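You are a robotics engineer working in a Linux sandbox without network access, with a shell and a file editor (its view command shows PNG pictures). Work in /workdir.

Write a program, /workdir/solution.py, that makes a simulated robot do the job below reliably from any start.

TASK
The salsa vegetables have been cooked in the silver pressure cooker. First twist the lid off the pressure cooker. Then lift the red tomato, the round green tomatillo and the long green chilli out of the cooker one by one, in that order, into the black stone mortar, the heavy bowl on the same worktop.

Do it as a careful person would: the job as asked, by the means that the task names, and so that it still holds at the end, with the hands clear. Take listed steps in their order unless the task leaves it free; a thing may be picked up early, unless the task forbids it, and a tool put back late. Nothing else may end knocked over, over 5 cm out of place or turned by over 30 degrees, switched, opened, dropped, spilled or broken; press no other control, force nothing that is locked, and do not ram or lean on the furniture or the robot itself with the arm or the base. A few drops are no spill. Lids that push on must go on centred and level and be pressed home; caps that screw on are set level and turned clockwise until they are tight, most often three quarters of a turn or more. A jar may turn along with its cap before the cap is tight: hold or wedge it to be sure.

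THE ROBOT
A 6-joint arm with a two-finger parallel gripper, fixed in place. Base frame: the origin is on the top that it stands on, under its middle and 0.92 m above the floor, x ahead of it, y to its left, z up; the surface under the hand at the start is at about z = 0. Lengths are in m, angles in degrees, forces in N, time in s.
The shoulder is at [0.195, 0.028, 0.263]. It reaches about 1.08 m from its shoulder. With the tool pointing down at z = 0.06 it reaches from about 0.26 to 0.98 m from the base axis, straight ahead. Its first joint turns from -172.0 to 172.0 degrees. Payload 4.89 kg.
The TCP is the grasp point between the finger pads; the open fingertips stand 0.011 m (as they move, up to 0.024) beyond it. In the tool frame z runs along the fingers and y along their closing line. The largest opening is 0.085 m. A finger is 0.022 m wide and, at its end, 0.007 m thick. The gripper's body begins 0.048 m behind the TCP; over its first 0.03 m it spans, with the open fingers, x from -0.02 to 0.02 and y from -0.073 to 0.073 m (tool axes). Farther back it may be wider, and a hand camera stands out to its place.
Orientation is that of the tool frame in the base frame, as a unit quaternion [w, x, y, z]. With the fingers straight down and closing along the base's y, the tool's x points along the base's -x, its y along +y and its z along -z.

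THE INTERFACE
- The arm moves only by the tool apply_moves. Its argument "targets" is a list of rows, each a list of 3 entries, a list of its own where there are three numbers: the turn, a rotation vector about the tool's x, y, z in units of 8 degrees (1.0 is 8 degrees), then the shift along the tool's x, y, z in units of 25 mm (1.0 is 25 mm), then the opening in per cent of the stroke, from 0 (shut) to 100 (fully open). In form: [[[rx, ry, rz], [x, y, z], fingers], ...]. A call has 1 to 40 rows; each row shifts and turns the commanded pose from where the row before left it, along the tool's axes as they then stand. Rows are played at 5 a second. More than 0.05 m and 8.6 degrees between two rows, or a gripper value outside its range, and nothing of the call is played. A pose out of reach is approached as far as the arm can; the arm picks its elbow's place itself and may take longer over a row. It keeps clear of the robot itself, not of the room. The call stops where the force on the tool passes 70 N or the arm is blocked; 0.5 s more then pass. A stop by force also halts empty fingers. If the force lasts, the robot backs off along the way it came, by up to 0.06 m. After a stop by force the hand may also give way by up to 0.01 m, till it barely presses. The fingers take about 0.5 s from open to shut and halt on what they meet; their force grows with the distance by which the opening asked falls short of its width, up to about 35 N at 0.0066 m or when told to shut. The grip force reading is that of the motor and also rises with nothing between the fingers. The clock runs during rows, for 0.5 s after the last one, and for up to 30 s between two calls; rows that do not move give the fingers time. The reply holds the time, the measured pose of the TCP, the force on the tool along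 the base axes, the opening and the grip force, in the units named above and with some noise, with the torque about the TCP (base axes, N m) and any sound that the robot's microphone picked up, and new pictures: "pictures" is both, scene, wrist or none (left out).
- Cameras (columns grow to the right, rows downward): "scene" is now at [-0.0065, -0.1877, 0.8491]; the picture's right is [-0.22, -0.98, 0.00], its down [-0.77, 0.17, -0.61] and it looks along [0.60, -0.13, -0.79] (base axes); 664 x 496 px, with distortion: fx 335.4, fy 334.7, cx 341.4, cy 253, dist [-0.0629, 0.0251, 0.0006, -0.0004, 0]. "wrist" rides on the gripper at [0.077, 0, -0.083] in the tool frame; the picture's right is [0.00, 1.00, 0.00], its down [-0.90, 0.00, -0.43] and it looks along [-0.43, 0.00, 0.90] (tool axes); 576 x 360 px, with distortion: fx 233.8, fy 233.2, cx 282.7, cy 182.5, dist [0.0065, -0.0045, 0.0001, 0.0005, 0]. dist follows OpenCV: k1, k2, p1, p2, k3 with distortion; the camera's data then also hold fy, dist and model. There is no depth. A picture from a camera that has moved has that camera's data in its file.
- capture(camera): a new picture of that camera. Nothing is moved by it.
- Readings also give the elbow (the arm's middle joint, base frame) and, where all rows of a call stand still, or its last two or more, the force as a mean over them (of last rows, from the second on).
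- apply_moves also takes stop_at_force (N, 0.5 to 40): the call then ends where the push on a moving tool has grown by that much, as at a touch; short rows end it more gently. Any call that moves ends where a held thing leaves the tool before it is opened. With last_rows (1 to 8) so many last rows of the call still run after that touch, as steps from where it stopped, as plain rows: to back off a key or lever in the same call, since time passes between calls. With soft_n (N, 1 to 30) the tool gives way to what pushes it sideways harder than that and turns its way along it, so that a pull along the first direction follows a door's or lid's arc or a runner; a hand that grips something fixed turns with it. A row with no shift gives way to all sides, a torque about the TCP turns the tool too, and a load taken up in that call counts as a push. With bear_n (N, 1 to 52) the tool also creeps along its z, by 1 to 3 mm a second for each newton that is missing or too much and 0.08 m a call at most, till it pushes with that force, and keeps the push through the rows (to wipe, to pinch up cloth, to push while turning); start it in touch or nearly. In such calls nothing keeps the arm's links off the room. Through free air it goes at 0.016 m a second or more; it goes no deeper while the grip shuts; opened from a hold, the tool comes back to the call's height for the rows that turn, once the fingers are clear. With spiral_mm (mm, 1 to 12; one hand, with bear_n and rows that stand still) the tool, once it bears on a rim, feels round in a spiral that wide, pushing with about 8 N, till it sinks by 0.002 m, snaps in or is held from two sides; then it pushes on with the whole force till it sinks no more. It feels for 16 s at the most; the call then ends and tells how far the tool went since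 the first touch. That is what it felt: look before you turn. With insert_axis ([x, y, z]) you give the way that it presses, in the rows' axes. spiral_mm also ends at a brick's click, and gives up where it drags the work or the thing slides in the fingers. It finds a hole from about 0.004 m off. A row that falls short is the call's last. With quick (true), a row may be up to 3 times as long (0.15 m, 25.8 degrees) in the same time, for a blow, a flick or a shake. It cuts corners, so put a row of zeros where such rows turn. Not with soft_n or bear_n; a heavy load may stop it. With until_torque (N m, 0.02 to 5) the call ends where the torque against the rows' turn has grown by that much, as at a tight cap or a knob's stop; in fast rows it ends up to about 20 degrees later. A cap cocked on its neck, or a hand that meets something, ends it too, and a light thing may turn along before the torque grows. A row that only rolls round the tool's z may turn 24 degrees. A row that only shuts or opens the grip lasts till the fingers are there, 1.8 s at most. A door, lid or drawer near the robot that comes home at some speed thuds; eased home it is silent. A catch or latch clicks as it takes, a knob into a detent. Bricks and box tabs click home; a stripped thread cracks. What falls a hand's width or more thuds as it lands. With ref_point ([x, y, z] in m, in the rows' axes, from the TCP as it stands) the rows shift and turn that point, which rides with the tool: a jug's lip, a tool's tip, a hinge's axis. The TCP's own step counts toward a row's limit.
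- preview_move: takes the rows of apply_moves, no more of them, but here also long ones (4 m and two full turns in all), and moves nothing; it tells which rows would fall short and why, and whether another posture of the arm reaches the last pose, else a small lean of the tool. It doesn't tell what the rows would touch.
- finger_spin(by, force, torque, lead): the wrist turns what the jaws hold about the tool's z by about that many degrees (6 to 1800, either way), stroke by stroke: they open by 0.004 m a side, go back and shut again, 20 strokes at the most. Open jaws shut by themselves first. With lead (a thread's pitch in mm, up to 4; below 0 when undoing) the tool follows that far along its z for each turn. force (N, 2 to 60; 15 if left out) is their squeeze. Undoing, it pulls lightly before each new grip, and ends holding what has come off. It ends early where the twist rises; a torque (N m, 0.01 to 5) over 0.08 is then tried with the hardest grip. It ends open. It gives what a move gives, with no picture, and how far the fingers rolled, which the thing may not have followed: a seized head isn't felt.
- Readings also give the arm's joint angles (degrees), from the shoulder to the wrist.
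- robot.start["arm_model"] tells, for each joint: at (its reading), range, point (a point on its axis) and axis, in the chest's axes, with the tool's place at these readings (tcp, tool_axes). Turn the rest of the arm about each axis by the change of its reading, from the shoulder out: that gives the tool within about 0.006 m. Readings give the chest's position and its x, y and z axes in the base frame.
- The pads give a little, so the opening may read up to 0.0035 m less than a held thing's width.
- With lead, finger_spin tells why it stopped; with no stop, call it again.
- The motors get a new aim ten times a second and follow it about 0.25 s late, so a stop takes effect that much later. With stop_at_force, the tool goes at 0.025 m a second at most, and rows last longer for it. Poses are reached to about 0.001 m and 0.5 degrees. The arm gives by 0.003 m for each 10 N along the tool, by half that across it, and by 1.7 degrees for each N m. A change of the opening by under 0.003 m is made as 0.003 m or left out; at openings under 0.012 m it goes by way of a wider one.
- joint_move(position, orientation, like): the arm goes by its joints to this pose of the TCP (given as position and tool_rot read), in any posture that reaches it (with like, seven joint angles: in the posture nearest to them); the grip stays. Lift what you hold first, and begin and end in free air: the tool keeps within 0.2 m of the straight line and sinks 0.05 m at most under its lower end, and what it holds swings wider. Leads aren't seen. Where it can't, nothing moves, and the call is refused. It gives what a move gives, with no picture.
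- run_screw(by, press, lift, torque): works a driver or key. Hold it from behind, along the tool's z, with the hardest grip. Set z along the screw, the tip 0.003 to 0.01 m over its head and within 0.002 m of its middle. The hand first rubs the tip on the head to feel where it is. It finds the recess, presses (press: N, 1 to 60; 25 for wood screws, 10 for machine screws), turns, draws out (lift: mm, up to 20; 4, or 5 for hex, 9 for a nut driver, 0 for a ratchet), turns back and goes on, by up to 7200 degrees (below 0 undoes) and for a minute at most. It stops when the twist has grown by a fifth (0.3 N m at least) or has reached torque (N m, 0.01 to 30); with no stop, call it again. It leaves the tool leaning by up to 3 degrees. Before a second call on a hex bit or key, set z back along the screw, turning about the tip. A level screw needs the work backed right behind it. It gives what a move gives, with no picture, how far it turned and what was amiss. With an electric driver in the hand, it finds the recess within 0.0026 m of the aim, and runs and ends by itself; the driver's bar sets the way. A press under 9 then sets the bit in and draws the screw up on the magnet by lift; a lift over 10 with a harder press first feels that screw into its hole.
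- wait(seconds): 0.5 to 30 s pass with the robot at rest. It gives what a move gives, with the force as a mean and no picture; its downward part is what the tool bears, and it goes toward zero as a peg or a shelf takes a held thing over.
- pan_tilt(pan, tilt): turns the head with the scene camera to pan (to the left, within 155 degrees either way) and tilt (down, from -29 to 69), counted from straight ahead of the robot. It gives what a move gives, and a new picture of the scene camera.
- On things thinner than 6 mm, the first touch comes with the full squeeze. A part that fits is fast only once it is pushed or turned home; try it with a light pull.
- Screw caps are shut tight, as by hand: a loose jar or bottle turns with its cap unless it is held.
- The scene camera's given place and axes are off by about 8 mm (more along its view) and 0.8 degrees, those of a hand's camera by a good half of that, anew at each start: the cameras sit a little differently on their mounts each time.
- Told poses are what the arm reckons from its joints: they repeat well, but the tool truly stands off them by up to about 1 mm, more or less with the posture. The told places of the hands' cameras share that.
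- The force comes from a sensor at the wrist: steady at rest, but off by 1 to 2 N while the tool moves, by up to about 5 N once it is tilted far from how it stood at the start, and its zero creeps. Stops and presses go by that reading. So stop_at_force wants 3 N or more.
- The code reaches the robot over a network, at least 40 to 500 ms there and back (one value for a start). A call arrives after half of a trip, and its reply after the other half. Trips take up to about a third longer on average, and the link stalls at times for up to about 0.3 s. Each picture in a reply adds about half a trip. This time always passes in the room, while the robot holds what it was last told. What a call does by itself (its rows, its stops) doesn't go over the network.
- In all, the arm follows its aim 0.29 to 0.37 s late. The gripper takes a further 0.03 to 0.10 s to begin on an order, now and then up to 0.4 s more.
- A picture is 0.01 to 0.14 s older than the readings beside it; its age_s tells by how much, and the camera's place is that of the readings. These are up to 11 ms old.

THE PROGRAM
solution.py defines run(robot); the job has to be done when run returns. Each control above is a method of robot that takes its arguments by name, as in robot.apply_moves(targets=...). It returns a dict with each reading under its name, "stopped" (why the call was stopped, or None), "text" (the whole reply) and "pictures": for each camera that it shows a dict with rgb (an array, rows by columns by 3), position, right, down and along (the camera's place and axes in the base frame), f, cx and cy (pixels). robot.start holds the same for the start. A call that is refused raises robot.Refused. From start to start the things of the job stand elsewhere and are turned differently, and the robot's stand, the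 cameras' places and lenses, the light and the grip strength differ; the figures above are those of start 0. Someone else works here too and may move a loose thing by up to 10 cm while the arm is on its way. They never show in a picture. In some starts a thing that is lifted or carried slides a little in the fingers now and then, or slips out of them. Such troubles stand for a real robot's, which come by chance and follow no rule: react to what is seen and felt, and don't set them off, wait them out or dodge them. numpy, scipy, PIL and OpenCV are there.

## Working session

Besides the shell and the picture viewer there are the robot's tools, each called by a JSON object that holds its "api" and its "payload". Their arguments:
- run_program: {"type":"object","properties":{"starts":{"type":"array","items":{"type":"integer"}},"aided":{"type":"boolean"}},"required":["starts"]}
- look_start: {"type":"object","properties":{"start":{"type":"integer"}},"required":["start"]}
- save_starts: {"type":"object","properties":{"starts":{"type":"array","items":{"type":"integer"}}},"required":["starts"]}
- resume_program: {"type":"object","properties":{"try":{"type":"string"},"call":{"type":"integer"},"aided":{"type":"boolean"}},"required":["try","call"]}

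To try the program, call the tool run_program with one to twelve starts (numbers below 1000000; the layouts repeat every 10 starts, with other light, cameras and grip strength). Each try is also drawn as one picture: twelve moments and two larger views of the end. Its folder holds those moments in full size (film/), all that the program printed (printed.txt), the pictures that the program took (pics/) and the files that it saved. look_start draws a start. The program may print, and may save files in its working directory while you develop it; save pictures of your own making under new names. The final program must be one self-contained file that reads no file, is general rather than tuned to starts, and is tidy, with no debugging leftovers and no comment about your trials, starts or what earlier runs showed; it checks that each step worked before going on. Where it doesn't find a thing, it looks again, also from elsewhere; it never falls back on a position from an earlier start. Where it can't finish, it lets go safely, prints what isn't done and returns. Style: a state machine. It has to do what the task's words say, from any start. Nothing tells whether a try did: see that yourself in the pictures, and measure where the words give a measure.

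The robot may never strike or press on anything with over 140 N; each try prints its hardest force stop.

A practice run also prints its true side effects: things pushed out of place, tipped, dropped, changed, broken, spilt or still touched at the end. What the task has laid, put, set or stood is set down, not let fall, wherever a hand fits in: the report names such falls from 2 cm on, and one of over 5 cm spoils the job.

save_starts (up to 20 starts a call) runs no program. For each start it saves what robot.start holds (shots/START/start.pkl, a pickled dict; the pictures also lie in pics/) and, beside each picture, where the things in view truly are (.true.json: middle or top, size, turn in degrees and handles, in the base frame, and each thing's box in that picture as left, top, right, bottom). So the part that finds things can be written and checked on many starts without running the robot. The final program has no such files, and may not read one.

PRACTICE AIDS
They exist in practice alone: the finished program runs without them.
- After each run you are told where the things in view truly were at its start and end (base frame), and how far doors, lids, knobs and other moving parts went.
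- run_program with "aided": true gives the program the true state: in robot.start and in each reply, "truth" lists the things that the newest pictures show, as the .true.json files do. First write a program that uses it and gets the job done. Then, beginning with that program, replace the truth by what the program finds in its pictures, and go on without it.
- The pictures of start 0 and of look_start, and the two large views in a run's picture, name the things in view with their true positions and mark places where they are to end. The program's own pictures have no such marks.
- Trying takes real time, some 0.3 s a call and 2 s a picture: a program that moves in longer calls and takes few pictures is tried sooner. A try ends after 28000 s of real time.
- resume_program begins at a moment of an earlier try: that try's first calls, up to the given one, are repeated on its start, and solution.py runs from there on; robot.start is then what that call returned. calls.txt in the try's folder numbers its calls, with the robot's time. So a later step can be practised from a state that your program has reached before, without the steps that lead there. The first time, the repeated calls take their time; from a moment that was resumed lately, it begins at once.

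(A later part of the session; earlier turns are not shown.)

```bash
cd /workdir; cat work/exp_g3.py; for d in runs/08[1-9]_* runs/09[0-37-9]_* runs/100_*; do echo "=== $d"; awk '/^Kinematics.__init__=_KI/{p=1;next} p' $d/solution.py | head -24 | cut -c1-200; head -14 $d/printed.txt | cut -c1-220; done | head -330
```

```text
def length(robot):
    rgb=robot.capture(camera='wrist')['pictures']['wrist']['rgb'].astype(np.float32)
    c=np.log(cv2.GaussianBlur(rgb,(0,0),0.7)+6); red=c[...,0]-c[...,1]
    sub=cv2.resize(red[190:330,170:400],None,fx=4,fy=4,interpolation=cv2.INTER_CUBIC)
    lab,n=ndimage.label(ndimage.binary_opening(sub>0.62,np.ones((9,9))))
    m=lab==lab[220,460]
    rows=np.sort(m[:330].sum(axis=1))[-30:]
    return rows.mean()/4
def run(robot):
    arm=Arm(robot)
    def rd(): return '%.1f/%.1f%s(%.1f)'%(arm.width*1e3,arm.squeeze,'*'*bool(arm.reading['stopped']),arm.force[2])

    def trial(*ws,rows=2):
        out=[]
        for w in ws:
            arm.set_fingers(w/1e3,rows=rows); out.append('%.1f:%s'%(w,rd()))
        arm.rest(); out.append(rd())
        print(*out)
    EXP(arm,trial)

=== runs/081_start43
0.0653 0.0
=== runs/082_start43
0.0439 0.8
=== runs/083_start43
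0.0444 2.3
=== runs/084_start43
0.0439 0.0
=== runs/085_start43
0.0444 0.0
=== runs/086_start43
0.0444 0.2
=== runs/087_start43
0.0439 1.1
=== runs/088_start43
def EXP(arm,trial):
    for w in (49,48,47.3,46.6,46,45.2):
        trial(w+7,w)
56.0:56.4/0.0(-0.4) 49.0:49.2/0.0(-0.5) 49.2/0.1(-0.1)
55.0:55.2/0.1(0.0) 48.0:48.5/0.1(-0.1) 48.5/0.0(-0.1)
54.3:54.5/0.1(-0.3) 47.3:47.5/0.9(-0.2) 47.5/0.9(-0.1)
53.6:53.5/0.1(-0.4) 46.6:46.8/1.0(-0.1) 46.8/1.5(0.0)
53.0:52.8/0.1(-0.2) 46.0:46.3/2.4(0.0) 46.3/2.6(0.1)
52.2:52.3/0.2(-0.3) 45.2:45.6/4.7(0.1) 45.6/5.1(0.1)
=== runs/089_start43
def EXP(arm,trial):
    for i in range(30):
        trial(52.2,45.2)
        if arm.squeeze<2: break
    for i in range(20):
        if arm.squeeze<2: break
        trial(65.2,45.2)
52.2:52.3/0.0(-0.4) 45.2:45.6/0.0*(-0.2) 45.6/0.1(0.0)
=== runs/090_start43
def EXP(arm,trial):
    p,R=arm.aim
    for w in (49,48,47.3,46.6,46,45.2): trial(w+7,w)
    def many(tag,n,f,start=52.2):
        print(tag)
        for i in range(n):
            if arm.squeeze<2: return
            arm.set_fingers(0.062); arm.move(*f(i)); trial(start,45.2)
    many('centred',12,lambda i:(p,R))
    many('centred far',8,lambda i:(p,R),65)
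    many('offset',8,lambda i:(p+0.002*(i%2)*R[:,1],R))
    many('skew',8,lambda i:(p,turn(7*((i+1)%2)*UP)@R))
56.0:56.4/0.0(-0.4) 49.0:49.2/0.0(-0.5) 49.2/0.1(-0.1)
55.0:55.2/0.1(0.0) 48.0:48.5/0.1(-0.1) 48.5/0.0(-0.1)
54.3:54.5/0.1(-0.3) 47.3:47.5/0.9(-0.2) 47.5/0.9(-0.1)
53.6:53.5/0.1(-0.4) 46.6:46.8/1.0(-0.1) 46.8/1.5(0.0)
53.0:52.8/0.1(-0.2) 46.0:46.3/2.4(0.0) 46.3/2.6(0.1)
52.2:52.3/0.2(-0.3) 45.2:45.6/4.7(0.1) 45.6/5.1(0.1)
centred
52.2:52.1/0.1(-0.1) 45.2:46.1/2.7(0.4) 46.1/3.6(0.2)
52.2:52.8/0.1(-0.3) 45.2:45.6/4.5(1.0) 45.6/4.9(0.8)
52.2:52.1/0.1(-0.3) 45.2:46.1/2.8(0.3) 46.1/2.9(0.4)
52.2:52.8/0.1(-0.4) 45.2:46.1/3.1(0.0) 46.1/3.6(-0.3)
52.2:52.8/0.0(-0.3) 45.2:45.6/5.1(2.2) 45.6/4.6(2.2)
52.2:52.1/0.1(-0.6) 45.2:46.1/2.2(0.3) 46.1/3.0(0.3)
52.2:52.8/0.0(-0.3) 45.2:45.1/0.1*(-0.2) 45.1/0.0(-0.4)
=== runs/091_start43
def EXP(arm,trial):
    p,R=arm.aim
    for w in (49,48,47.3,46.6,46,45.2): trial(w+7,w)
    for i in range(45):
        arm.set_fingers(0.0522); t=arm.reading['clock']; arm.set_fingers(0.0452,rows=1)
        a='%.2f %.1f/%.1f %s'%(arm.reading['clock']-t,arm.width*1e3,arm.squeeze,arm.reading['stopped']); arm.rest()
        print(a,'%.1f/%.1f'%(arm.width*1e3,arm.squeeze))
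        if arm.squeeze<1.5: break
56.0:56.4/0.0(-0.4) 49.0:49.2/0.0(-0.5) 49.2/0.1(-0.1)
55.0:55.2/0.1(0.0) 48.0:48.5/0.1(-0.1) 48.5/0.0(-0.1)
54.3:54.5/0.1(-0.3) 47.3:47.5/0.9(-0.2) 47.5/0.9(-0.1)
53.6:53.5/0.1(-0.4) 46.6:46.8/1.0(-0.1) 46.8/1.5(0.0)
53.0:52.8/0.1(-0.2) 46.0:46.3/2.4(0.0) 46.3/2.6(0.1)
52.2:52.3/0.2(-0.3) 45.2:45.6/4.7(0.1) 45.6/5.1(0.1)
1.10 46.1/3.1 None 46.1/3.6
1.30 45.6/5.1 None 45.6/5.0
1.10 46.1/2.6 None 46.1/2.6
1.20 46.1/2.9 None 46.1/3.5
1.40 45.6/5.1 None 45.6/4.5
1.10 46.1/3.2 None 46.1/3.1
1.30 45.1/4.7 None 45.1/5.0
1.10 46.1/3.8 None 46.1/3.1
=== runs/092_start43
def EXP(arm,trial):
    p,R=arm.aim
    for w in (49,48,47.3,46.6,46,45.2): trial(w+7,w)
    for i in range(60):
        arm.grip=52.2/0.85; arm.follow([(p,R)]*2); t=arm.reading['clock']; arm.grip=45.2/0.85; arm.follow([(p+0.0004*k*UP,R) for k in (1,2,3)])
        a='%.2f %.1f/%.1f %s'%(arm.reading['clock']-t,arm.width*1e3,arm.squeeze,arm.reading['stopped']); arm.rest()
        print(a,'%.1f/%.1f'%(arm.width*1e3,arm.squeeze))
        if arm.squeeze<1.0: break
56.0:56.4/0.0(-0.4) 49.0:49.2/0.0(-0.5) 49.2/0.1(-0.2)
55.0:55.2/0.1(-0.3) 48.0:48.5/0.1(0.0) 48.5/0.0(-0.5)
54.3:54.5/0.1(-0.4) 47.3:47.5/0.9(-0.1) 47.5/0.9(-0.2)
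53.6:53.5/0.1(-0.1) 46.6:46.8/1.0(0.0) 46.8/1.5(0.1)
53.0:52.8/0.1(-0.3) 46.0:46.3/2.4(-0.1) 46.3/2.6(0.1)
52.2:52.3/0.2(-0.6) 45.2:45.6/4.6(0.7) 45.6/5.1(0.8)
1.50 46.1/3.0 None 46.1/2.9
1.50 45.1/0.1 stopped in row 3: the held thing left the tool; the commanded pose is now the measured one 45.1/0.2
=== runs/093_start43
def EXP(arm,trial):
    p,R=arm.aim
    arm.move(p+0.08*UP)
    out=[]
    for i in range(70):
        for w in (52.2,45.2):
            t=arm.reading['clock']; arm.set_fingers(w/1e3,rows=1)
            out.append('%.1f:%.1f/%.1f'%(arm.reading['clock']-t,arm.width*1e3-w,arm.squeeze))
    print('open ',*out[::2]); print('close',*out[1::2])
open  1.3:0.1/0.0 1.0:0.1/0.1 1.1:0.1/0.1 1.1:0.1/0.0 1.4:0.1/0.0 1.2:0.1/0.1 1.1:0.1/0.0 1.1:0.1/0.0 1.2:0.1/0.0 1.1:0.1/0.1 1.1:0.1/0.0 1.1:0.1/0.0 1.2:0.1/0.1 1.1:0.1/0.1 1.1:0.1/0.1 1.2:0.1/0.0 1.2:0.1/0.1 1.1:0.1/0.
close 1.1:-0.1/0.2 1.1:-0.1/0.0 1.2:-0.1/0.1 1.1:-0.1/0.1 1.1:-0.1/0.0 1.1:-0.1/0.0 1.2:-0.1/0.1 1.1:-0.1/0.0 1.1:-0.1/0.0 1.0:-0.1/0.1 1.2:-0.1/0.1 1.1:-0.1/0.1 1.1:-0.1/0.1 1.2:-0.1/0.1 1.1:-0.1/0.0 1.1:-0.1/0.0 1.1:-0
=== runs/097_start43
def EXP(arm,trial):
    for _ in range(WAITS): arm.rest()
    out=[]
    for i in range(40):
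        arm.set_fingers(0.060); arm.set_fingers(W/1e3); st='*'*bool(arm.reading['stopped']); a='%.1f/%.1f%s'%(arm.width*1e3,arm.squeeze,st); arm.rest()
        out.append(a+'>%.1f/%.1f'%(arm.width*1e3,arm.squeeze))
        if arm.squeeze<0.6: break
    print(*out)
    for w in (45.5,44.8,44.1):
        trial(w+7,w)
        if arm.squeeze>0.8: break
WAITS=0; W=46.2
46.8/1.8>46.8/2.3 47.3/1.1>47.3/1.1 46.8/2.0>46.8/1.9 46.8/1.3>46.8/1.2 45.6/3.8>45.6/4.3 46.8/1.9>46.8/2.1 47.3/1.4>47.3/1.0 46.3/1.8>46.3/2.2 46.8/0.7>46.8/1.2 45.6/4.4>45.6/4.6 46.8/1.3>46.8/1.3 45.6/4.6>45.6/4.4 46.8
52.5:52.8/0.0(-0.6) 45.5:46.8/0.0*(-0.6) 46.8/0.0(-0.4)
51.8:52.1/0.0(-0.4) 44.8:44.9/0.1(0.0) 44.9/0.7(-0.1)
51.1:50.9/0.1(-0.3) 44.1:43.9/0.6(0.1) 43.9/1.1(0.2)
=== runs/098_start43
def EXP(arm,trial):
    for _ in range(WAITS): arm.rest()
    out=[]
    for i in range(40):
        arm.set_fingers(0.060); arm.set_fingers(W/1e3); st='*'*bool(arm.reading['stopped']); a='%.1f/%.1f%s'%(arm.width*1e3,arm.squeeze,st); arm.rest()
        out.append(a+'>%.1f/%.1f'%(arm.width*1e3,arm.squeeze))
        if arm.squeeze<0.6: break
    print(*out)
    for w in (45.5,44.8,44.1):
        trial(w+7,w)
        if arm.squeeze>0.8: break
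WAITS=1; W=46.2
46.8/1.8>46.8/1.9 45.6/4.7>45.6/4.7 46.8/1.2>46.8/1.2 45.6/3.6>45.6/4.1 46.8/1.2>46.8/1.4 46.8/0.8>46.8/0.6 47.3/0.7>47.3/0.4
52.5:53.3/0.0(-0.1) 45.5:47.5/0.0*(-0.2) 44.4/0.1(-0.5)
51.8:51.6/0.1(-0.6) 44.8:44.4/0.0(-0.3) 44.4/0.5(-0.3)
51.1:51.6/0.0(-0.2) 44.1:44.9/0.1(-0.2) 44.9/0.1(-0.3)
=== runs/099_start43
def EXP(arm,trial):
    for _ in range(WAITS): arm.rest()
    out=[]
    for i in range(40):
        arm.set_fingers(0.060); arm.set_fingers(W/1e3); st='*'*bool(arm.reading['stopped']); a='%.1f/%.1f%s'%(arm.width*1e3,arm.squeeze,st); arm.rest()
        out.append(a+'>%.1f/%.1f'%(arm.width*1e3,arm.squeeze))
        if arm.squeeze<0.6: break
    print(*out)
    for w in (45.5,44.8,44.1):
        trial(w+7,w)
        if arm.squeeze>0.8: break
WAITS=2; W=46.2
46.8/1.6>46.8/2.0 45.6/4.8>45.6/4.6 46.8/1.2>46.8/1.3 45.6/4.1>45.6/3.8 46.8/1.5>46.8/1.9 45.6/4.3>45.6/4.7 46.8/1.4>46.8/1.6 47.3/1.3>47.3/1.4 46.3/1.2>46.3/2.1 46.8/1.4>46.8/1.3 47.3/1.3>47.3/0.5
52.5:52.8/0.1(-0.1) 45.5:45.1/0.0*(0.0) 45.1/0.0(-0.1)
51.8:52.3/0.1(0.0) 44.8:45.1/0.1(-0.2) 45.1/0.2(-0.2)
51.1:51.1/0.0(-0.3) 44.1:44.4/0.2(0.1) 44.4/0.2(-0.2)
=== runs/100_start43
def EXP(arm,trial):
    for _ in range(WAITS): arm.rest()
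    out=[]
    for i in range(40):
        arm.set_fingers(0.060); arm.set_fingers(W/1e3); st='*'*bool(arm.reading['stopped']); a='%.1f/%.1f%s'%(arm.width*1e3,arm.squeeze,st); arm.rest()
        out.append(a+'>%.1f/%.1f'%(arm.width*1e3,arm.squeeze))
        if arm.squeeze<0.6: break
    print(*out)
    for w in (45.5,44.8,44.1):
        trial(w+7,w)
        if arm.squeeze>0.8: break
WAITS=1; W=43.0
43.7/0.2*>43.7/0.0
52.5:52.3/0.1(-0.4) 45.5:45.6/0.1(-0.1) 45.6/0.1(-0.2)
51.8:51.6/0.0(0.1) 44.8:44.4/0.1(0.0) 44.4/0.0(-0.1)
51.1:51.6/0.0(-0.1) 44.1:44.4/0.2(-0.1) 44.4/0.0(-0.1)
```

```bash
cd /workdir; python - <<'E'
for s in range(60,72):
    L=[l.split() for l in open('runs/102_start%d/calls.txt'%s)]
    t=[float(l[1]) for l in L]; k=[l[3][0] for l in L]
    d=[0]+[round(b-a,1) for a,b in zip(t,t[1:])]
    idx=[i for i in range(len(d)) if 8.3<d[i]<9.2 and k[i]=='a' and i>45]
    print(s)
    for i in idx[:4]:
        j=i+1
        while j<len(d) and k[j]!='c': j+=1
        print('   ',L[i][0],' '.join('%s%.1f'%('w'*(k[x]=='w'),d[x]) for x in range(i+1,j)))
E
awk '/#31[3-9]|#32[0-9]/' runs/104_start62/trace.txt | cut -c1-160 | head -20
```

```text
60
    57 1.6 2.3 1.4 w1.1 1.9 2.8 7.6 2.8 1.1 5.8
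    81 1.4 2.0 1.4 w1.2 1.8 2.8 3.7 2.8 1.0 5.6
    106 1.4 2.1 1.4 w1.1 2.0 2.9 4.6 2.8 1.1 5.6
61
    57 1.6 1.9 1.3 w1.1 1.8 2.7 7.6 3.7 1.1 4.6
    81 1.4 2.2 1.3 w1.1 1.3 1.4 w1.1 1.7 2.7 3.4 4.0 0.9 4.6
    111 1.4 1.9 1.6 w1.1 1.9 2.8 4.3 3.8 0.9 4.5
62
    58 1.6 1.9 2.0 w1.0 1.7 2.8 7.3 3.7 0.9 2.8 w1.0 1.1 1.2 1.5 2.7
    97 1.7 1.9 1.3 w1.1 1.3 1.3 w1.1 1.7 2.9 3.5 w1.0 1.1 1.1 1.6 2.9
    128 1.7 1.7 1.1 1.5 3.7 1.6 3.9
    155 1.9 1.2 1.1 3.9 1.2 1.5 3.3
63
    58 1.7 2.3 1.6 w1.3 1.9 3.0 7.6 3.3 1.2 5.8
    83 1.5 2.3 1.6 w1.3 1.9 3.0 3.5 4.1 w1.3 1.4 1.3 1.7 4.6 1.3
    115 1.9 2.4 1.5 w1.3 1.5 1.6 w1.4 1.5 1.5 w1.3 1.9 3.1 w1.4 1.5 3.3 1.7 1.1 3.4
    148 1.5 2.2 1.5 w1.4 1.9 2.9 4.6 3.3 1.1 5.8
64
    58 1.5 2.1 1.2 w1.1 1.7 2.7 7.5 4.5 0.9 3.8
    83 1.4 2.0 1.3 w1.1 1.7 2.7 3.1 4.4 0.9 3.3
    109 1.3 1.9 1.3 w1.1 1.9 2.7 4.4 4.3 0.9 3.3
65
    59 1.5 1.8 1.7 w1.1 1.6 2.7 7.3 4.5 0.8 4.0
    84 1.3 2.1 1.2 w1.1 1.7 2.7 2.9 4.3 0.8 3.3
    109 1.2 2.3 1.0 1.3 w1.1 1.7 2.6 4.1 4.5 0.9 3.8
66
    58 1.6 2.0 1.4 w1.1 1.8 2.8 7.6 1.0 1.0 6.2
    83 1.5 2.1 1.5 w1.1 1.8 2.8 2.0 1.0 1.0 6.2
    107 1.3 2.0 1.4 w1.1 1.8 2.8 4.6 1.0 0.9 6.2
67
    57 1.6 2.1 2.1 w1.1 1.8 2.7 6.0 w1.1 1.2 1.1 1.6 5.4
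    95 1.6 2.2 1.4 w1.1 1.3 1.4 w1.1 4.2 1.6 4.8
    130 1.6 2.2 1.3 w1.1 1.4 1.4 w1.0 4.2 1.6 3.8
    168 1.6 2.0 1.3 w1.1 1.8 2.8 5.3 2.2 1.0 2.9
68
    59 1.6 2.1 1.3 w1.1 1.7 2.8 7.3 3.3 1.0 4.5
    84 1.4 2.1 2.0 w1.1 1.7 2.7 3.0 3.1 0.9 5.4
    109 1.3 2.0 1.3 w1.1 1.7 2.8 3.7 3.7 1.0 6.1
69
    59 1.8 2.2 1.6 w1.3 2.0 3.0 7.6 4.2 1.1 5.2
    84 1.6 2.3 1.6 w1.4 2.2 3.1 3.6 4.2 1.2 5.2
    109 1.6 2.2 1.5 w1.4 2.0 3.0 4.6 4.1 1.3 5.2
70
    58 1.5 1.9 1.3 w1.1 1.7 2.7 7.2 4.3 0.9 1.8 w1.1 1.1 1.1 1.5 2.5
    87 1.6 1.9 1.3 w1.1 1.7 1.3 2.1 3.5 1.7 0.9 3.1
    113 1.4 1.9 1.3 w1.1 1.9 2.7 2.8 4.3 0.9 3.9
    137 1.3 1.9 1.3 w1.1 1.7 2.8 4.1 4.5 0.9 3.9
71
    57 1.5 2.1 1.4 w1.1 1.8 2.7 7.3 4.3 1.0 1.4 2.7
    83 1.3 2.2 1.5 w1.1 2.0 2.7 2.7 4.2 0.9 3.9
    108 1.3 1.9 1.4 w1.1 1.9 2.7 4.3 4.3 1.0 3.3
     #313 apply rows 13 g 44.6  788.0 [0.5671, 0.1068, 0.2594] [-0.6, -0.1, -1.3] 0.0456 2.8  
     #314 apply rows 1 g 44.6  788.9 [0.5669, 0.107, 0.2594] [-0.7, 0.0, -1.5] 0.0456 2.8  
     #315 apply rows 15 g 44.6  792.6 [0.8543, 0.0736, 0.2596] [-0.8, -0.1, -1.4] 0.0456 3.1  
     #317 apply rows 3 g 44.6  794.2 [0.8592, 0.0724, 0.2103] [-0.8, -0.2, -1.0] 0.0456 3.0  
     #318 apply rows 16 g 44.6 {'stop_at_force': 5.0} 798.1 [0.8592, 0.0723, 0.1301] [-0.6, -0.2, -1.1] 0.0456 3.0  
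     #319 apply rows 33 g 44.6 {'stop_at_force': 3.0} 804.0 [0.8594, 0.0725, 0.0813] [-0.8, -0.2, -1.5] 0.0453 1.8 stopped in row 27: the force on the tool chan
     #320 apply rows 2 g 55.3  805.3 [0.8594, 0.0726, 0.0814] [-0.6, 0.2, -0.5] 0.0552 0.4  
     #321 apply rows 8 g 55.3  807.7 [0.8595, 0.0724, 0.1311] [-0.4, -0.1, -1.1] 0.0552 0.1  
     #322 apply rows 8 g 55.3  810.0 [0.8592, 0.0733, 0.3302] [-0.3, -0.5, -1.2] 0.0552 0.2  
     #323 apply rows 3 g 85.0  811.3 [0.8522, 0.0749, 0.3639] [-0.7, -0.6, -0.9] 0.0852 0.1  
     #325 apply rows 23 g 85.0  816.9 [0.5623, -0.5044, 0.3543] [-1.1, 0.7, -0.7] 0.0852 0.1  
     #327 apply rows 5 g 62.9  819.4 [0.5222, -0.4723, 0.3016] [-0.5, -0.1, -0.3] 0.0633 0.1  
     #328 apply rows 3 g 62.9  820.7 [0.5222, -0.4725, 0.2616] [-1.0, -0.1, -0.1] 0.0633 0.2  
     #329 apply rows 40 g 62.9 {'stop_at_force': 6.0} 829.5 [0.522, -0.4717, 0.0611] [-0.9, 0.0, -0.1] 0.0633 0.1  
```

```bash
cd /workdir; ls work/*.py work/*.md 2>/dev/null | tr '\n' ' '; echo; for d in $(ls -d runs/0[0-7]*_start*); do n=$(wc -l < $d/solution.py); c=$(wc -l < $d/calls.txt); echo -n "$(basename $d):$n/$c "; done; echo; for d in $(grep -l 'EXP\|def trial' runs/0[0-7]*/solution.py | xargs -n1 dirname); do echo "=== $d"; tail -9 $d/solution.py | cut -c1-200; head -16 $d/printed.txt | cut -c1-220; done | head -260
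```

```text
work/cal.py work/callno.py work/dev.py work/e1.py work/e10.py work/e11.py work/e12.py work/e13.py work/e14.py work/e15.py work/e16.py work/e17.py work/e2.py work/e3.py work/e4.py work/e5.py work/e6.py work/e7.py work/e8.py work/e9.py work/exp_g2.py work/exp_g3.py work/exp_grip.py work/exp_lid.py work/exp_look.py work/fault.py work/final_102.py work/g.py work/grid.py work/h.py work/lib.py work/mont.py work/ov.py work/ov2.py work/plan_tmp.py work/resume.py work/sol_dev_025.py work/t1.py work/t10.py work/t11.py work/t12.py work/t13.py work/t2.py work/t20.py work/t21.py work/t22.py work/t23.py work/t24.py work/t25.py work/t26.py work/t27.py work/t28.py work/t29.py work/t3.py work/t30.py work/t31.py work/t32.py work/t4.py work/t40.py work/t5.py work/t6.py work/t7.py work/t9.py work/tags.py work/tr.py work/trace.py 
002_start1:/ 003_start0:68/3 004_start0:68/20 005_start0:66/26 006_start4:77/22 007_start4:75/29 008_start4:69/43 009_start4:74/24 010_start4:76/54 011_start4:78/81 012_start4:73/119 013_start4:66/131 014_start4:66/119 015_start4:66/122 016_start0:71/25 016_start1:71/25 016_start4:71/25 016_start5:71/25 017_start4:68/12 018_start0:104/66 018_start1:104/51 019_start1:80/20 019_start5:80/20 020_start2:112/14 020_start3:112/50 020_start6:112/50 020_start7:112/50 020_start8:112/14 020_start9:112/50 021_start3:466/106 022_start3:509/136 023_start2:1179/144 023_start3:1179/109 024_start0:1236/124 024_start1:1236/119 024_start2:1236/120 024_start3:1236/120 025_start10:1236/123 025_start11:1236/120 025_start12:1236/121 025_start13:1236/121 025_start14:1236/123 025_start15:1236/322 025_start4:1236/181 025_start5:1236/129 025_start6:1236/122 025_start7:1236/121 025_start8:1236/121 025_start9:1236/134 026_start9:374/77 027_start9:367/108 028_start9:360/68 029_start9:360/71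 030_start9:360/72 031_start5:365/95 032_start12:365/86 033_start12:372/75 034_start9:372/86 035_start9:367/82 036_start9:369/82 037_start9:366/97 038_start12:369/86 039_start9:367/92 040_start9:374/83 041_start9:376/103 042_start9:382/96 043_start12:382/101 044_start9:507/61 045_start9:507/61 046_start9:507/61 047_start9:507/61 048_start20:1261/111 048_start21:1261/113 048_start9:1261/109 049_start20:1268/113 049_start22:1268/117 049_start23:1268/112 049_start24:1268/116 049_start25:1268/114 049_start26:1268/114 050_start9:1255/75 051_start9:1255/75 052_start9:1255/75 053_start9:1255/77 054_start0:1409/414 054_start1:1409/226 054_start5:1409/450 054_start7:1409/471 055_start11:1444/243 055_start2:1444/229 055_start3:1444/205 055_start4:1444/63 055_start6:1444/281 055_start8:1444/255 056_start8:1480/262 057_start8:1481/134 058_start8:1484/311 059_start8:1499/202 060_start8:1485/164 061_start8:1487/359 062_start8:1509/139 063_start8:1512/151 064_start8:1484/227 065_start8:1494/211 066_start27:1476/162 066_start28:1476/122 066_start29:1476/123 066_start32:1476/129 066_start34:1476/129 066_start40:1476/125 067_start34:2/67 068_start34:2/62 069_start34:2/64 070_start34:394/73 071_start34:404/125 072_start34:404/131 073_start34:405/117 074_start34:399/125 075_start34:399/181 076_start34:399/156 077_start34:399/128 078_start34:1453/140 079_start34:1454/233 
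=== runs/070_start34
                if tag=='start': print(x)
        print(tag,'%.1f'%(r['clock']-t[0]),r['position'],r['ft_force'],'w',r['width'],'g',r['grip_force'],(r['stopped'] or '')[:40],r.get('sound'),off); t[0]=r['clock']
    show('start')
    EXP(arm,show)

def EXP(arm,show):
    for w in (67.0,74,66,71.6,63.6,75):
        arm.set_fingers(w/1e3); show(str(w))
        if w==67: print(arm.reading['text'][:500])
{'name': 'plum tomato', 'centre': [0.487, -0.367, 0.029], 'size': [0.072, 0.048, 0.046], 'yaw': 42.0, 'tilt': 0, 'foot_top_z': [0.006, 0.052]}
start 0.0 [0.4875, -0.3673, 0.0298] [0.3, -0.7, -0.1] w 0.0851 g 0.0  None ([-0.4, 0.1, 0.9], [0.487, -0.367, 0.029], 42.0, 0, [0.072, 0.048, 0.046])
67.0 2.3 [0.4876, -0.3674, 0.0301] [0.5, -0.7, -0.8] w 0.068 g 2.4 stopped in row 2: the held thing left th None ([-1.2, -0.6, 1.3], [0.487, -0.366, 0.029], 42.0, 0, [0.072, 0.048, 0.046])
clock: 151.0
position: [0.4876, -0.3674, 0.0301]
tool_rot: [-0.035, 0.921, -0.38, -0.083]
ft_force: [0.5, -0.7, -0.8]
mean force: [0.25, -0.79, 1.46]
moment: [0.1, 0.02, 0.05]
width: 0.068
grip_force: 2.4
joint angles: [-53.8, 37.5, 0.0, 105.7, 133.1, 91.5, 171.1]
elbow: [0.2189, -0.2049, 0.5999]
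joints allow a turn about the tool's z of: [0.0, -340.0]
chest position: [0.0, 0.0001, 0.2629]
chest axes: [[1.0, 0.0, 0.0], [0.0, 1.0, 0.0], [0.0, 0.0, 1.0]]
=== runs/071_start34
        show(tag)
    test('same',p,R)
    test('same',p,R)
    test('steps',p,R,(76.6,73.4,70.2,67.0))
    test('yaw+4',p,turn(4*UP)@R)
    for dz in (2,4,6,9,-2,-4): test('up%d'%dz,p-dz*1e-3*R[:,2],R)
    for dx in (3,-3,6,-6): test('x%d'%dx,p+dx*1e-3*R[:,0],R)
    test('same',p,R)
    arm.set_fingers(0.082)
{'name': 'plum tomato', 'centre': [0.487, -0.367, 0.029], 'size': [0.072, 0.048, 0.046], 'yaw': 42.0, 'tilt': 0, 'foot_top_z': [0.006, 0.052]}
start 0.0 [0.4875, -0.3673, 0.0298] [0.3, -0.7, -0.1] w 0.0851 g 0.0  None ([-0.4, 0.1, 0.9], [0.487, -0.367, 0.029], 42.0, 0, [0.072, 0.048, 0.046])
same 5.0 [0.4876, -0.3674, 0.03] [0.7, -0.5, 0.2] w 0.068 g 3.0 stopped in row 2: the held thing left th None ([-1.2, -0.6, 1.2], [0.487, -0.366, 0.029], 42.0, 0, [0.072, 0.048, 0.046])
same 5.1 [0.4877, -0.3673, 0.0297] [0.6, -0.6, -1.0] w 0.068 g 1.7 stopped in row 2: the held thing left th None ([-1.3, -0.4, 0.9], [0.487, -0.366, 0.029], 42.0, 0, [0.072, 0.048, 0.046])
steps 9.3 [0.4878, -0.3672, 0.0299] [0.6, -1.1, -0.6] w 0.068 g 0.3 stopped in row 2: the held thing left th None ([-1.2, -0.3, 1.1], [0.487, -0.366, 0.029], 42.0, 0, [0.072, 0.048, 0.046])
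yaw+4 5.0 [0.4879, -0.3671, 0.03] [0.7, -1.5, 1.1] w 0.0676 g 1.7  None ([-1.2, -0.2, 1.2], [0.487, -0.366, 0.029], 42.0, 0, [0.072, 0.048, 0.046])
up2 5.2 [0.4878, -0.3681, 0.0326] [0.5, -1.2, 1.8] w 0.0669 g 5.0  None ([-2.1, -0.2, 4.0], [0.486, -0.366, 0.029], 42.0, 0, [0.072, 0.048, 0.046])
up4 5.3 [0.4883, -0.3682, 0.034] [-0.2, -1.0, 1.2] w 0.0673 g 3.8  None ([-2.2, 0.1, 5.5], [0.486, -0.366, 0.029], 42.0, 0, [0.072, 0.048, 0.046])
up6 5.0 [0.4882, -0.3684, 0.0359] [0.4, -1.0, 0.3] w 0.0699 g 0.2 stopped in row 2: the held thing left th None ([-2.0, -0.1, 7.4], [0.486, -0.366, 0.029], 41.0, 0, [0.072, 0.048, 0.046])
up9 4.8 [0.4883, -0.3685, 0.039] [0.8, -1.3, 1.0] w 0.0676 g 1.6  None ([-1.6, -0.1, 10.4], [0.486, -0.366, 0.029], 41.0, 0, [0.072, 0.048, 0.046])
up-2 5.2 [0.4876, -0.3668, 0.0282] [1.2, -0.9, 1.0] w 0.0669 g 3.8  None ([-1.8, 0.6, -0.5], [0.486, -0.366, 0.029], 41.0, 0, [0.072, 0.048, 0.046])
up-4 5.2 [0.4875, -0.3669, 0.0263] [0.4, -1.2, 1.5] w 0.0669 g 3.3  None ([-2.2, 0.4, -2.4], [0.486, -0.366, 0.029], 41.0, 0, [0.072, 0.048, 0.046])
x3 4.9 [0.4902, -0.3692, 0.0292] [1.2, -0.7, -0.2] w 0.068 g 0.0 stopped in row 2: the held thing left th None ([-5.8, -0.0, 1.3], [0.486, -0.365, 0.029], 41.0, 0, [0.072, 0.048, 0.046])
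x-3 5.1 [0.4855, -0.3647, 0.0304] [1.0, -1.1, 0.9] w 0.0676 g 2.1  None ([1.5, 0.6, 1.2], [0.486, -0.366, 0.029], 41.0, 0, [0.072, 0.048, 0.046])
x6 5.0 [0.4916, -0.3717, 0.029] [0.1, -1.3, 1.8] w 0.0669 g 3.5  None ([-7.9, -0.1, 1.4], [0.486, -0.366, 0.029], 41.0, 0, [0.072, 0.048, 0.046])
x-6 5.1 [0.4833, -0.3632, 0.0317] [0.7, -1.1, 1.3] w 0.0669 g 3.3  None ([4.3, 0.1, 2.0], [0.486, -0.366, 0.029], 41.0, 0, [0.072, 0.048, 0.046])
=== runs/072_start34
            arm.rest(); out.append('%.1f/%.1f'%(arm.width*1e3,arm.squeeze))
        print(tag,*out,arm.force)
    for w in (71,70,69,68,67):
        arm.set_fingers(0.08); arm.set_fingers(w/1e3); series(str(w))
    arm.set_fingers(0.067); series('again')
    arm.follow(arm.line(p+0.004*UP,step=0.002)); series('up4')
    arm.follow(arm.line(p+0.02*UP,step=0.004)); series('up20'); show('up')
    arm.follow(arm.line(p,step=0.004)); series('down')
    arm.set_fingers(0.082)
{'name': 'plum tomato', 'centre': [0.487, -0.367, 0.029], 'size': [0.072, 0.048, 0.046], 'yaw': 42.0, 'tilt': 0, 'foot_top_z': [0.006, 0.052]}
start 0.0 [0.4875, -0.3673, 0.0298] [0.3, -0.7, -0.1] w 0.0851 g 0.0  None ([-0.4, 0.1, 0.9], [0.487, -0.367, 0.029], 42.0, 0, [0.072, 0.048, 0.046])
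71 71.4/0.0 71.4/0.7 71.4/0.5 71.4/1.3 71.4/0.8 71.4/0.0 71.1/0.3 [ 0.3 -0.7 -0.2]
70 70.7/0.5 70.7/1.2 70.7/1.2 70.7/0.4 70.7/0.7 70.7/1.1 70.7/1.0 [ 0.5 -1.2  0.6]
69 69.2/3.5 69.2/3.3 69.2/3.7 69.2/3.7 69.2/3.7 69.2/3.5 69.2/3.5 [ 0.3 -1.   1.8]
68 69.5/3.7 69.5/4.3 69.5/4.0 69.5/3.5 69.5/3.7 69.5/4.1 69.5/4.0 [-0.1 -0.9  3.1]
67 68.8/4.9 68.8/4.5 68.8/4.8 68.8/4.8 68.8/4.8 68.8/5.5 68.8/4.6 [ 0.6 -1.   2.7]
again 68.8/4.5 68.8/4.7 68.8/5.5 68.8/4.6 68.8/5.1 68.8/5.1 68.8/4.5 [ 0.9 -1.2  2.5]
up4 68.8/4.4 68.8/4.4 68.8/4.0 68.8/4.3 68.8/4.2 68.8/4.1 68.8/4.1 [ 0.9 -0.6 -0.9]
up20 68.8/4.1 68.8/4.7 68.8/4.0 68.8/3.3 68.8/4.7 68.8/4.5 68.8/4.3 [ 1.2 -0.9 -1. ]
up 82.0 [0.4874, -0.3668, 0.0499] [1.2, -0.9, -1.0] w 0.0688 g 4.3  None ([-1.2, 0.4, 2.1], [0.486, -0.366, 0.048], 42.0, 0, [0.072, 0.048, 0.046])
down 68.8/4.9 68.8/5.4 68.8/4.5 68.8/5.1 68.8/4.9 68.8/5.2 68.8/4.7 [ 0.7 -0.8  1.5]
=== runs/073_start34
        print(tag,*out,arm.force)
    arm.set_fingers(0.067); series('67'); print(arm.reading['stopped'])
    arm.set_fingers(0.067); series('again')
    arm.follow(arm.line(p+0.004*UP,step=0.002)); series('up4')
    arm.follow(arm.line(p+0.02*UP,step=0.004)); series('up20'); show('up')
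    arm.follow(arm.line(p,step=0.004)); series('down')
    for a in (80,80,74,74,85,85):
        arm.set_fingers(a/1e3); arm.set_fingers(0.067); series('from%d'%a,2)
    arm.set_fingers(0.082)
{'name': 'plum tomato', 'centre': [0.487, -0.367, 0.029], 'size': [0.072, 0.048, 0.046], 'yaw': 42.0, 'tilt': 0, 'foot_top_z': [0.006, 0.052]}
start 0.0 [0.4875, -0.3673, 0.0298] [0.3, -0.7, -0.1] w 0.0851 g 0.0  None ([-0.4, 0.1, 0.9], [0.487, -0.367, 0.029], 42.0, 0, [0.072, 0.048, 0.046])
67 68.0/2.4* 68.0/2.1(-0.7) 68.0/2.5(-1.0) 68.0/2.0(-0.7) 68.0/2.5(-1.1) 68.0/2.5(-0.6) [ 0.3 -0.6 -0.6]
None
again 68.0/2.5 68.0/1.9(-0.4) 68.0/2.5(-0.7) 68.0/2.3(-0.5) 68.0/1.8(-0.7) 68.0/2.1(-0.7) [ 0.2 -0.5 -0.7]
up4 68.0/1.7 68.0/2.2(-1.3) 68.0/2.9(-1.4) 68.0/1.5(-0.9) 68.0/1.8(-1.2) 68.0/2.4(-0.9) [ 0.6 -0.9 -0.9]
up20 68.0/2.4 68.0/2.4(-1.4) 68.0/2.8(-1.2) 68.0/2.1(-1.3) 68.0/2.0(-1.0) 68.0/2.3(-1.0) [ 0.7 -0.5 -1. ]
up 32.3 [0.4873, -0.3669, 0.0497] [0.7, -0.5, -1.0] w 0.068 g 2.3  None ([-1.2, 0.3, 2.0], [0.486, -0.366, 0.048], 42.0, 0, [0.072, 0.048, 0.046])
down 68.0/2.4 68.0/3.2(0.8) 68.0/3.0(0.4) 68.0/2.9(0.3) 68.0/2.3(-0.1) 68.0/3.0(0.2) [ 0.7 -1.4  0.2]
from80 67.6/3.5 67.6/3.7(1.8) 67.6/3.6(1.9) [ 0.7 -1.8  1.9]
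from80 68.0/2.5 68.0/2.1(1.4) 68.0/2.2(1.8) [ 0.5 -2.   1.8]
from74 68.0/2.7 68.0/3.2(1.3) 68.0/2.7(1.6) [ 0.5 -1.5  1.6]
from74 67.6/1.4* 67.6/2.1(-0.6) 67.6/2.2(-0.4) [ 0.4 -1.3 -0.4]
from85 68.0/0.8* 68.0/1.3(0.3) 68.0/1.2(0.4) [ 0.5 -1.4  0.4]
from85 66.9/4.2 66.9/4.3(2.4) 66.9/3.6(2.2) [ 0.3 -1.3  2.2]
=== runs/074_start34
        for w in ws:
            arm.set_fingers(w/1e3,rows=rows); out.append('%.1f:%s'%(w,rd()))
        arm.rest(); out.append(rd())
        arm.set_fingers(0.085); print(*out,'L %.1f'%(72*length(robot)/L0))
    EXP(arm,trial)

def EXP(arm,trial):
    for w in (70,69,69,68.4,68.4,67.8,67.8,67.8,67.2,67.2,66.6,66.6,66,65.5,65,64.5):
        trial(w)
L0 143.95833333333334
70.0:70.7/0.6(1.2) 70.7/0.8(1.2) L 70.7
69.0:69.5/3.2(1.7) 69.5/3.1(1.3) L 71.6
69.0:69.9/2.2(1.7) 69.9/2.3(1.5) L 71.6
68.4:69.5/3.1(2.3) 69.5/3.1(2.0) L 69.2
68.4:69.5/3.4(1.8) 69.5/2.8(2.1) L 69.7
67.8:68.8/4.6(2.0) 68.8/5.0(1.9) L 70.5
67.8:68.8/0.7*(0.0) 68.8/1.4(0.1) L 69.9
67.8:68.8/0.9*(-0.2) 68.8/1.2(-0.6) L 67.7
67.2:68.4/2.7(1.6) 68.4/3.0(1.8) L 68.1
67.2:68.4/2.7(1.6) 68.4/3.1(1.5) L 69.0
66.6:68.0/2.8(1.9) 68.0/3.2(1.8) L 66.7
66.6:67.3/4.0(1.4) 67.3/5.1(1.1) L 67.9
66.0:67.3/4.5(1.2) 67.3/4.5(1.2) L 67.1
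65.5:67.3/5.1(2.1) 67.3/5.2(2.1) L 68.6
65.0:66.1/9.7(2.8) 66.1/9.6(2.6) L 67.8
=== runs/075_start34
        for w in ws:
            arm.set_fingers(w/1e3,rows=rows); out.append('%.1f:%s'%(w,rd()))
        arm.rest(); out.append(rd())
        arm.set_fingers(0.085); print(*out,'L %.1f'%(72*length(robot)/L0))
    EXP(arm,trial)

def EXP(arm,trial):
    for w in [67.6]*10+[67]*8+[66.4]*6:
        trial(w+3.2,w)
L0 143.95833333333334
70.8:71.4/0.1(0.3) 67.6:68.8/0.2*(-1.2) 68.8/1.8(-0.3) L 69.6
70.8:71.1/0.2(-0.6) 67.6:68.0/4.0(1.5) 68.0/4.2(1.6) L 69.1
70.8:71.1/0.1(0.0) 67.6:68.0/3.6(3.0) 68.0/3.7(2.6) L 71.3
70.8:71.1/0.2(-0.4) 67.6:68.0/3.6(1.5) 68.0/3.2(1.8) L 70.6
70.8:71.1/0.1(-0.1) 67.6:68.0/3.2(1.5) 68.0/3.4(1.5) L 70.8
70.8:71.1/0.1(0.3) 67.6:68.0/3.6(1.8) 68.0/3.4(2.4) L 68.9
70.8:71.1/0.0(0.2) 67.6:68.4/0.0*(-1.3) 68.8/0.8(-1.2) L 68.0
70.8:71.1/0.0(-0.6) 67.6:70.3/0.0*(-0.3) 68.0/2.0(0.8) L 67.1
70.8:70.7/0.0(-0.3) 67.6:68.4/0.7*(-0.8) 68.8/0.4(-0.7) L 69.9
70.8:71.1/0.1(-0.2) 67.6:68.4/0.2*(-0.2) 68.4/1.2(-0.7) L 68.2
70.2:70.3/0.1(-0.5) 67.0:69.5/0.1*(0.2) 67.6/2.4(1.9) L 67.6
70.2:70.3/0.1(0.2) 67.0:67.6/0.5*(-0.6) 68.0/0.8(-1.2) L 68.1
70.2:70.3/0.0(-0.3) 67.0:68.0/0.8*(-0.1) 68.0/0.9(-0.4) L 66.7
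70.2:69.9/0.1(-0.4) 67.0:67.6/1.6(0.6) 67.6/2.0(0.6) L 65.4
70.2:70.3/0.0(-0.5) 67.0:66.9/3.5(1.1) 66.9/4.0(1.4) L 67.4
=== runs/076_start34
        for w in ws:
            arm.set_fingers(w/1e3,rows=rows); out.append('%.1f:%s'%(w,rd()))
        arm.rest(); out.append(rd())
        arm.set_fingers(0.085); print(*out,'L %.1f'%(72*length(robot)/L0))
    EXP(arm,trial)

def EXP(arm,trial):
    for w in [66.5,66,65.5]+[65]*16:
        trial(w+7,w)
L0 143.95833333333334
73.5:74.5/0.1(0.2) 66.5:68.4/5.4(2.7) 68.4/5.5(2.9) L 72.1
73.0:73.0/0.0(0.3) 66.0:68.4/6.1(1.8) 68.4/6.2(2.1) L 71.0
72.5:72.6/0.1(0.2) 65.5:68.0/6.6(3.0) 68.0/6.6(2.6) L 69.4
72.0:72.6/0.1(0.0) 65.0:67.6/8.7(2.8) 67.6/8.6(2.6) L 69.5
72.0:72.6/0.2(0.4) 65.0:67.6/8.9(2.9) 67.6/9.0(3.4) L 72.7
72.0:72.6/0.1(0.4) 65.0:67.6/9.1(3.1) 67.6/8.6(3.0) L 71.5
72.0:72.6/0.0(0.6) 65.0:67.6/9.1(3.6) 67.6/9.3(3.4) L 70.9
72.0:72.6/0.1(0.0) 65.0:68.0/7.9(2.7) 68.0/7.4(2.6) L 72.1
72.0:71.8/0.0(0.4) 65.0:67.6/8.7(3.1) 67.6/9.2(3.3) L 71.8
72.0:72.6/0.1(0.4) 65.0:67.6/9.6(3.5) 67.6/9.2(3.5) L 72.0
72.0:72.6/0.1(0.2) 65.0:67.6/8.3(2.5) 67.6/8.0(2.6) L 70.7
72.0:72.6/0.1(-0.2) 65.0:67.6/9.0(2.3) 67.6/9.0(2.8) L 71.6
72.0:72.6/0.1(-0.1) 65.0:67.6/8.5(3.1) 67.6/8.8(2.9) L 71.1
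72.0:72.6/0.1(0.0) 65.0:67.6/9.4(2.5) 67.6/9.2(2.9) L 70.4
72.0:72.6/0.2(-0.3) 65.0:66.5/2.5*(0.5) 66.5/3.8(0.6) L 68.3
=== runs/077_start34
        for w in ws:
            arm.set_fingers(w/1e3,rows=rows); out.append('%.1f:%s'%(w,rd()))
        arm.rest(); out.append(rd())
        print(*out)
    EXP(arm,trial)

def EXP(arm,trial):
    for w in [67,66,65.5]+[65]*6+[64.4]*14:
        trial(w+7,w) if w<67 else trial(w)
67.0:68.0/2.3*(-1.0) 68.0/1.7(-0.8)
73.0:73.7/0.2(-0.1) 66.0:67.3/4.5(1.2) 67.3/4.6(1.3)
72.5:72.6/0.1(0.0) 65.5:67.3/4.2(1.0) 67.3/4.1(1.4)
72.0:73.0/0.1(0.0) 65.0:66.1/3.1*(-1.2) 66.1/2.6(-0.9)
72.0:73.0/0.0(-0.3) 65.0:65.7/4.0(0.6) 65.7/4.0(0.3)
72.0:72.6/0.1(-0.2) 65.0:66.5/2.7(0.9) 66.5/2.9(0.9)
72.0:71.8/0.0(-0.7) 65.0:66.1/2.9(1.0) 66.1/3.2(0.9)
72.0:71.4/0.1(0.1) 65.0:66.1/2.6(0.5) 66.1/3.1(0.4)
72.0:73.0/0.1(0.0) 65.0:65.7/4.4(1.8) 65.7/3.5(1.8)
71.4:71.8/0.1(-0.1) 64.4:65.7/2.4*(-0.5) 65.7/2.1(0.1)
71.4:71.1/0.0(0.1) 64.4:65.7/2.2(1.2) 65.7/3.1(1.5)
71.4:71.1/0.0(-0.2) 64.4:65.7/3.5(1.6) 65.7/2.6(1.7)
71.4:71.8/0.1(0.1) 64.4:65.4/4.1(1.9) 65.4/3.6(2.0)
71.4:71.4/0.0(0.5) 64.4:65.7/2.5(1.4) 65.7/2.6(1.5)
71.4:71.1/0.1(0.8) 64.4:65.7/2.6(1.6) 65.7/2.7(1.8)
71.4:71.8/0.2(0.1) 64.4:65.0/4.2(1.6) 65.0/4.2(1.8)bash: runs/002_start1/solution.py: No such file or directory
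bash: runs/002_start1/calls.txt: No such file or directory
```

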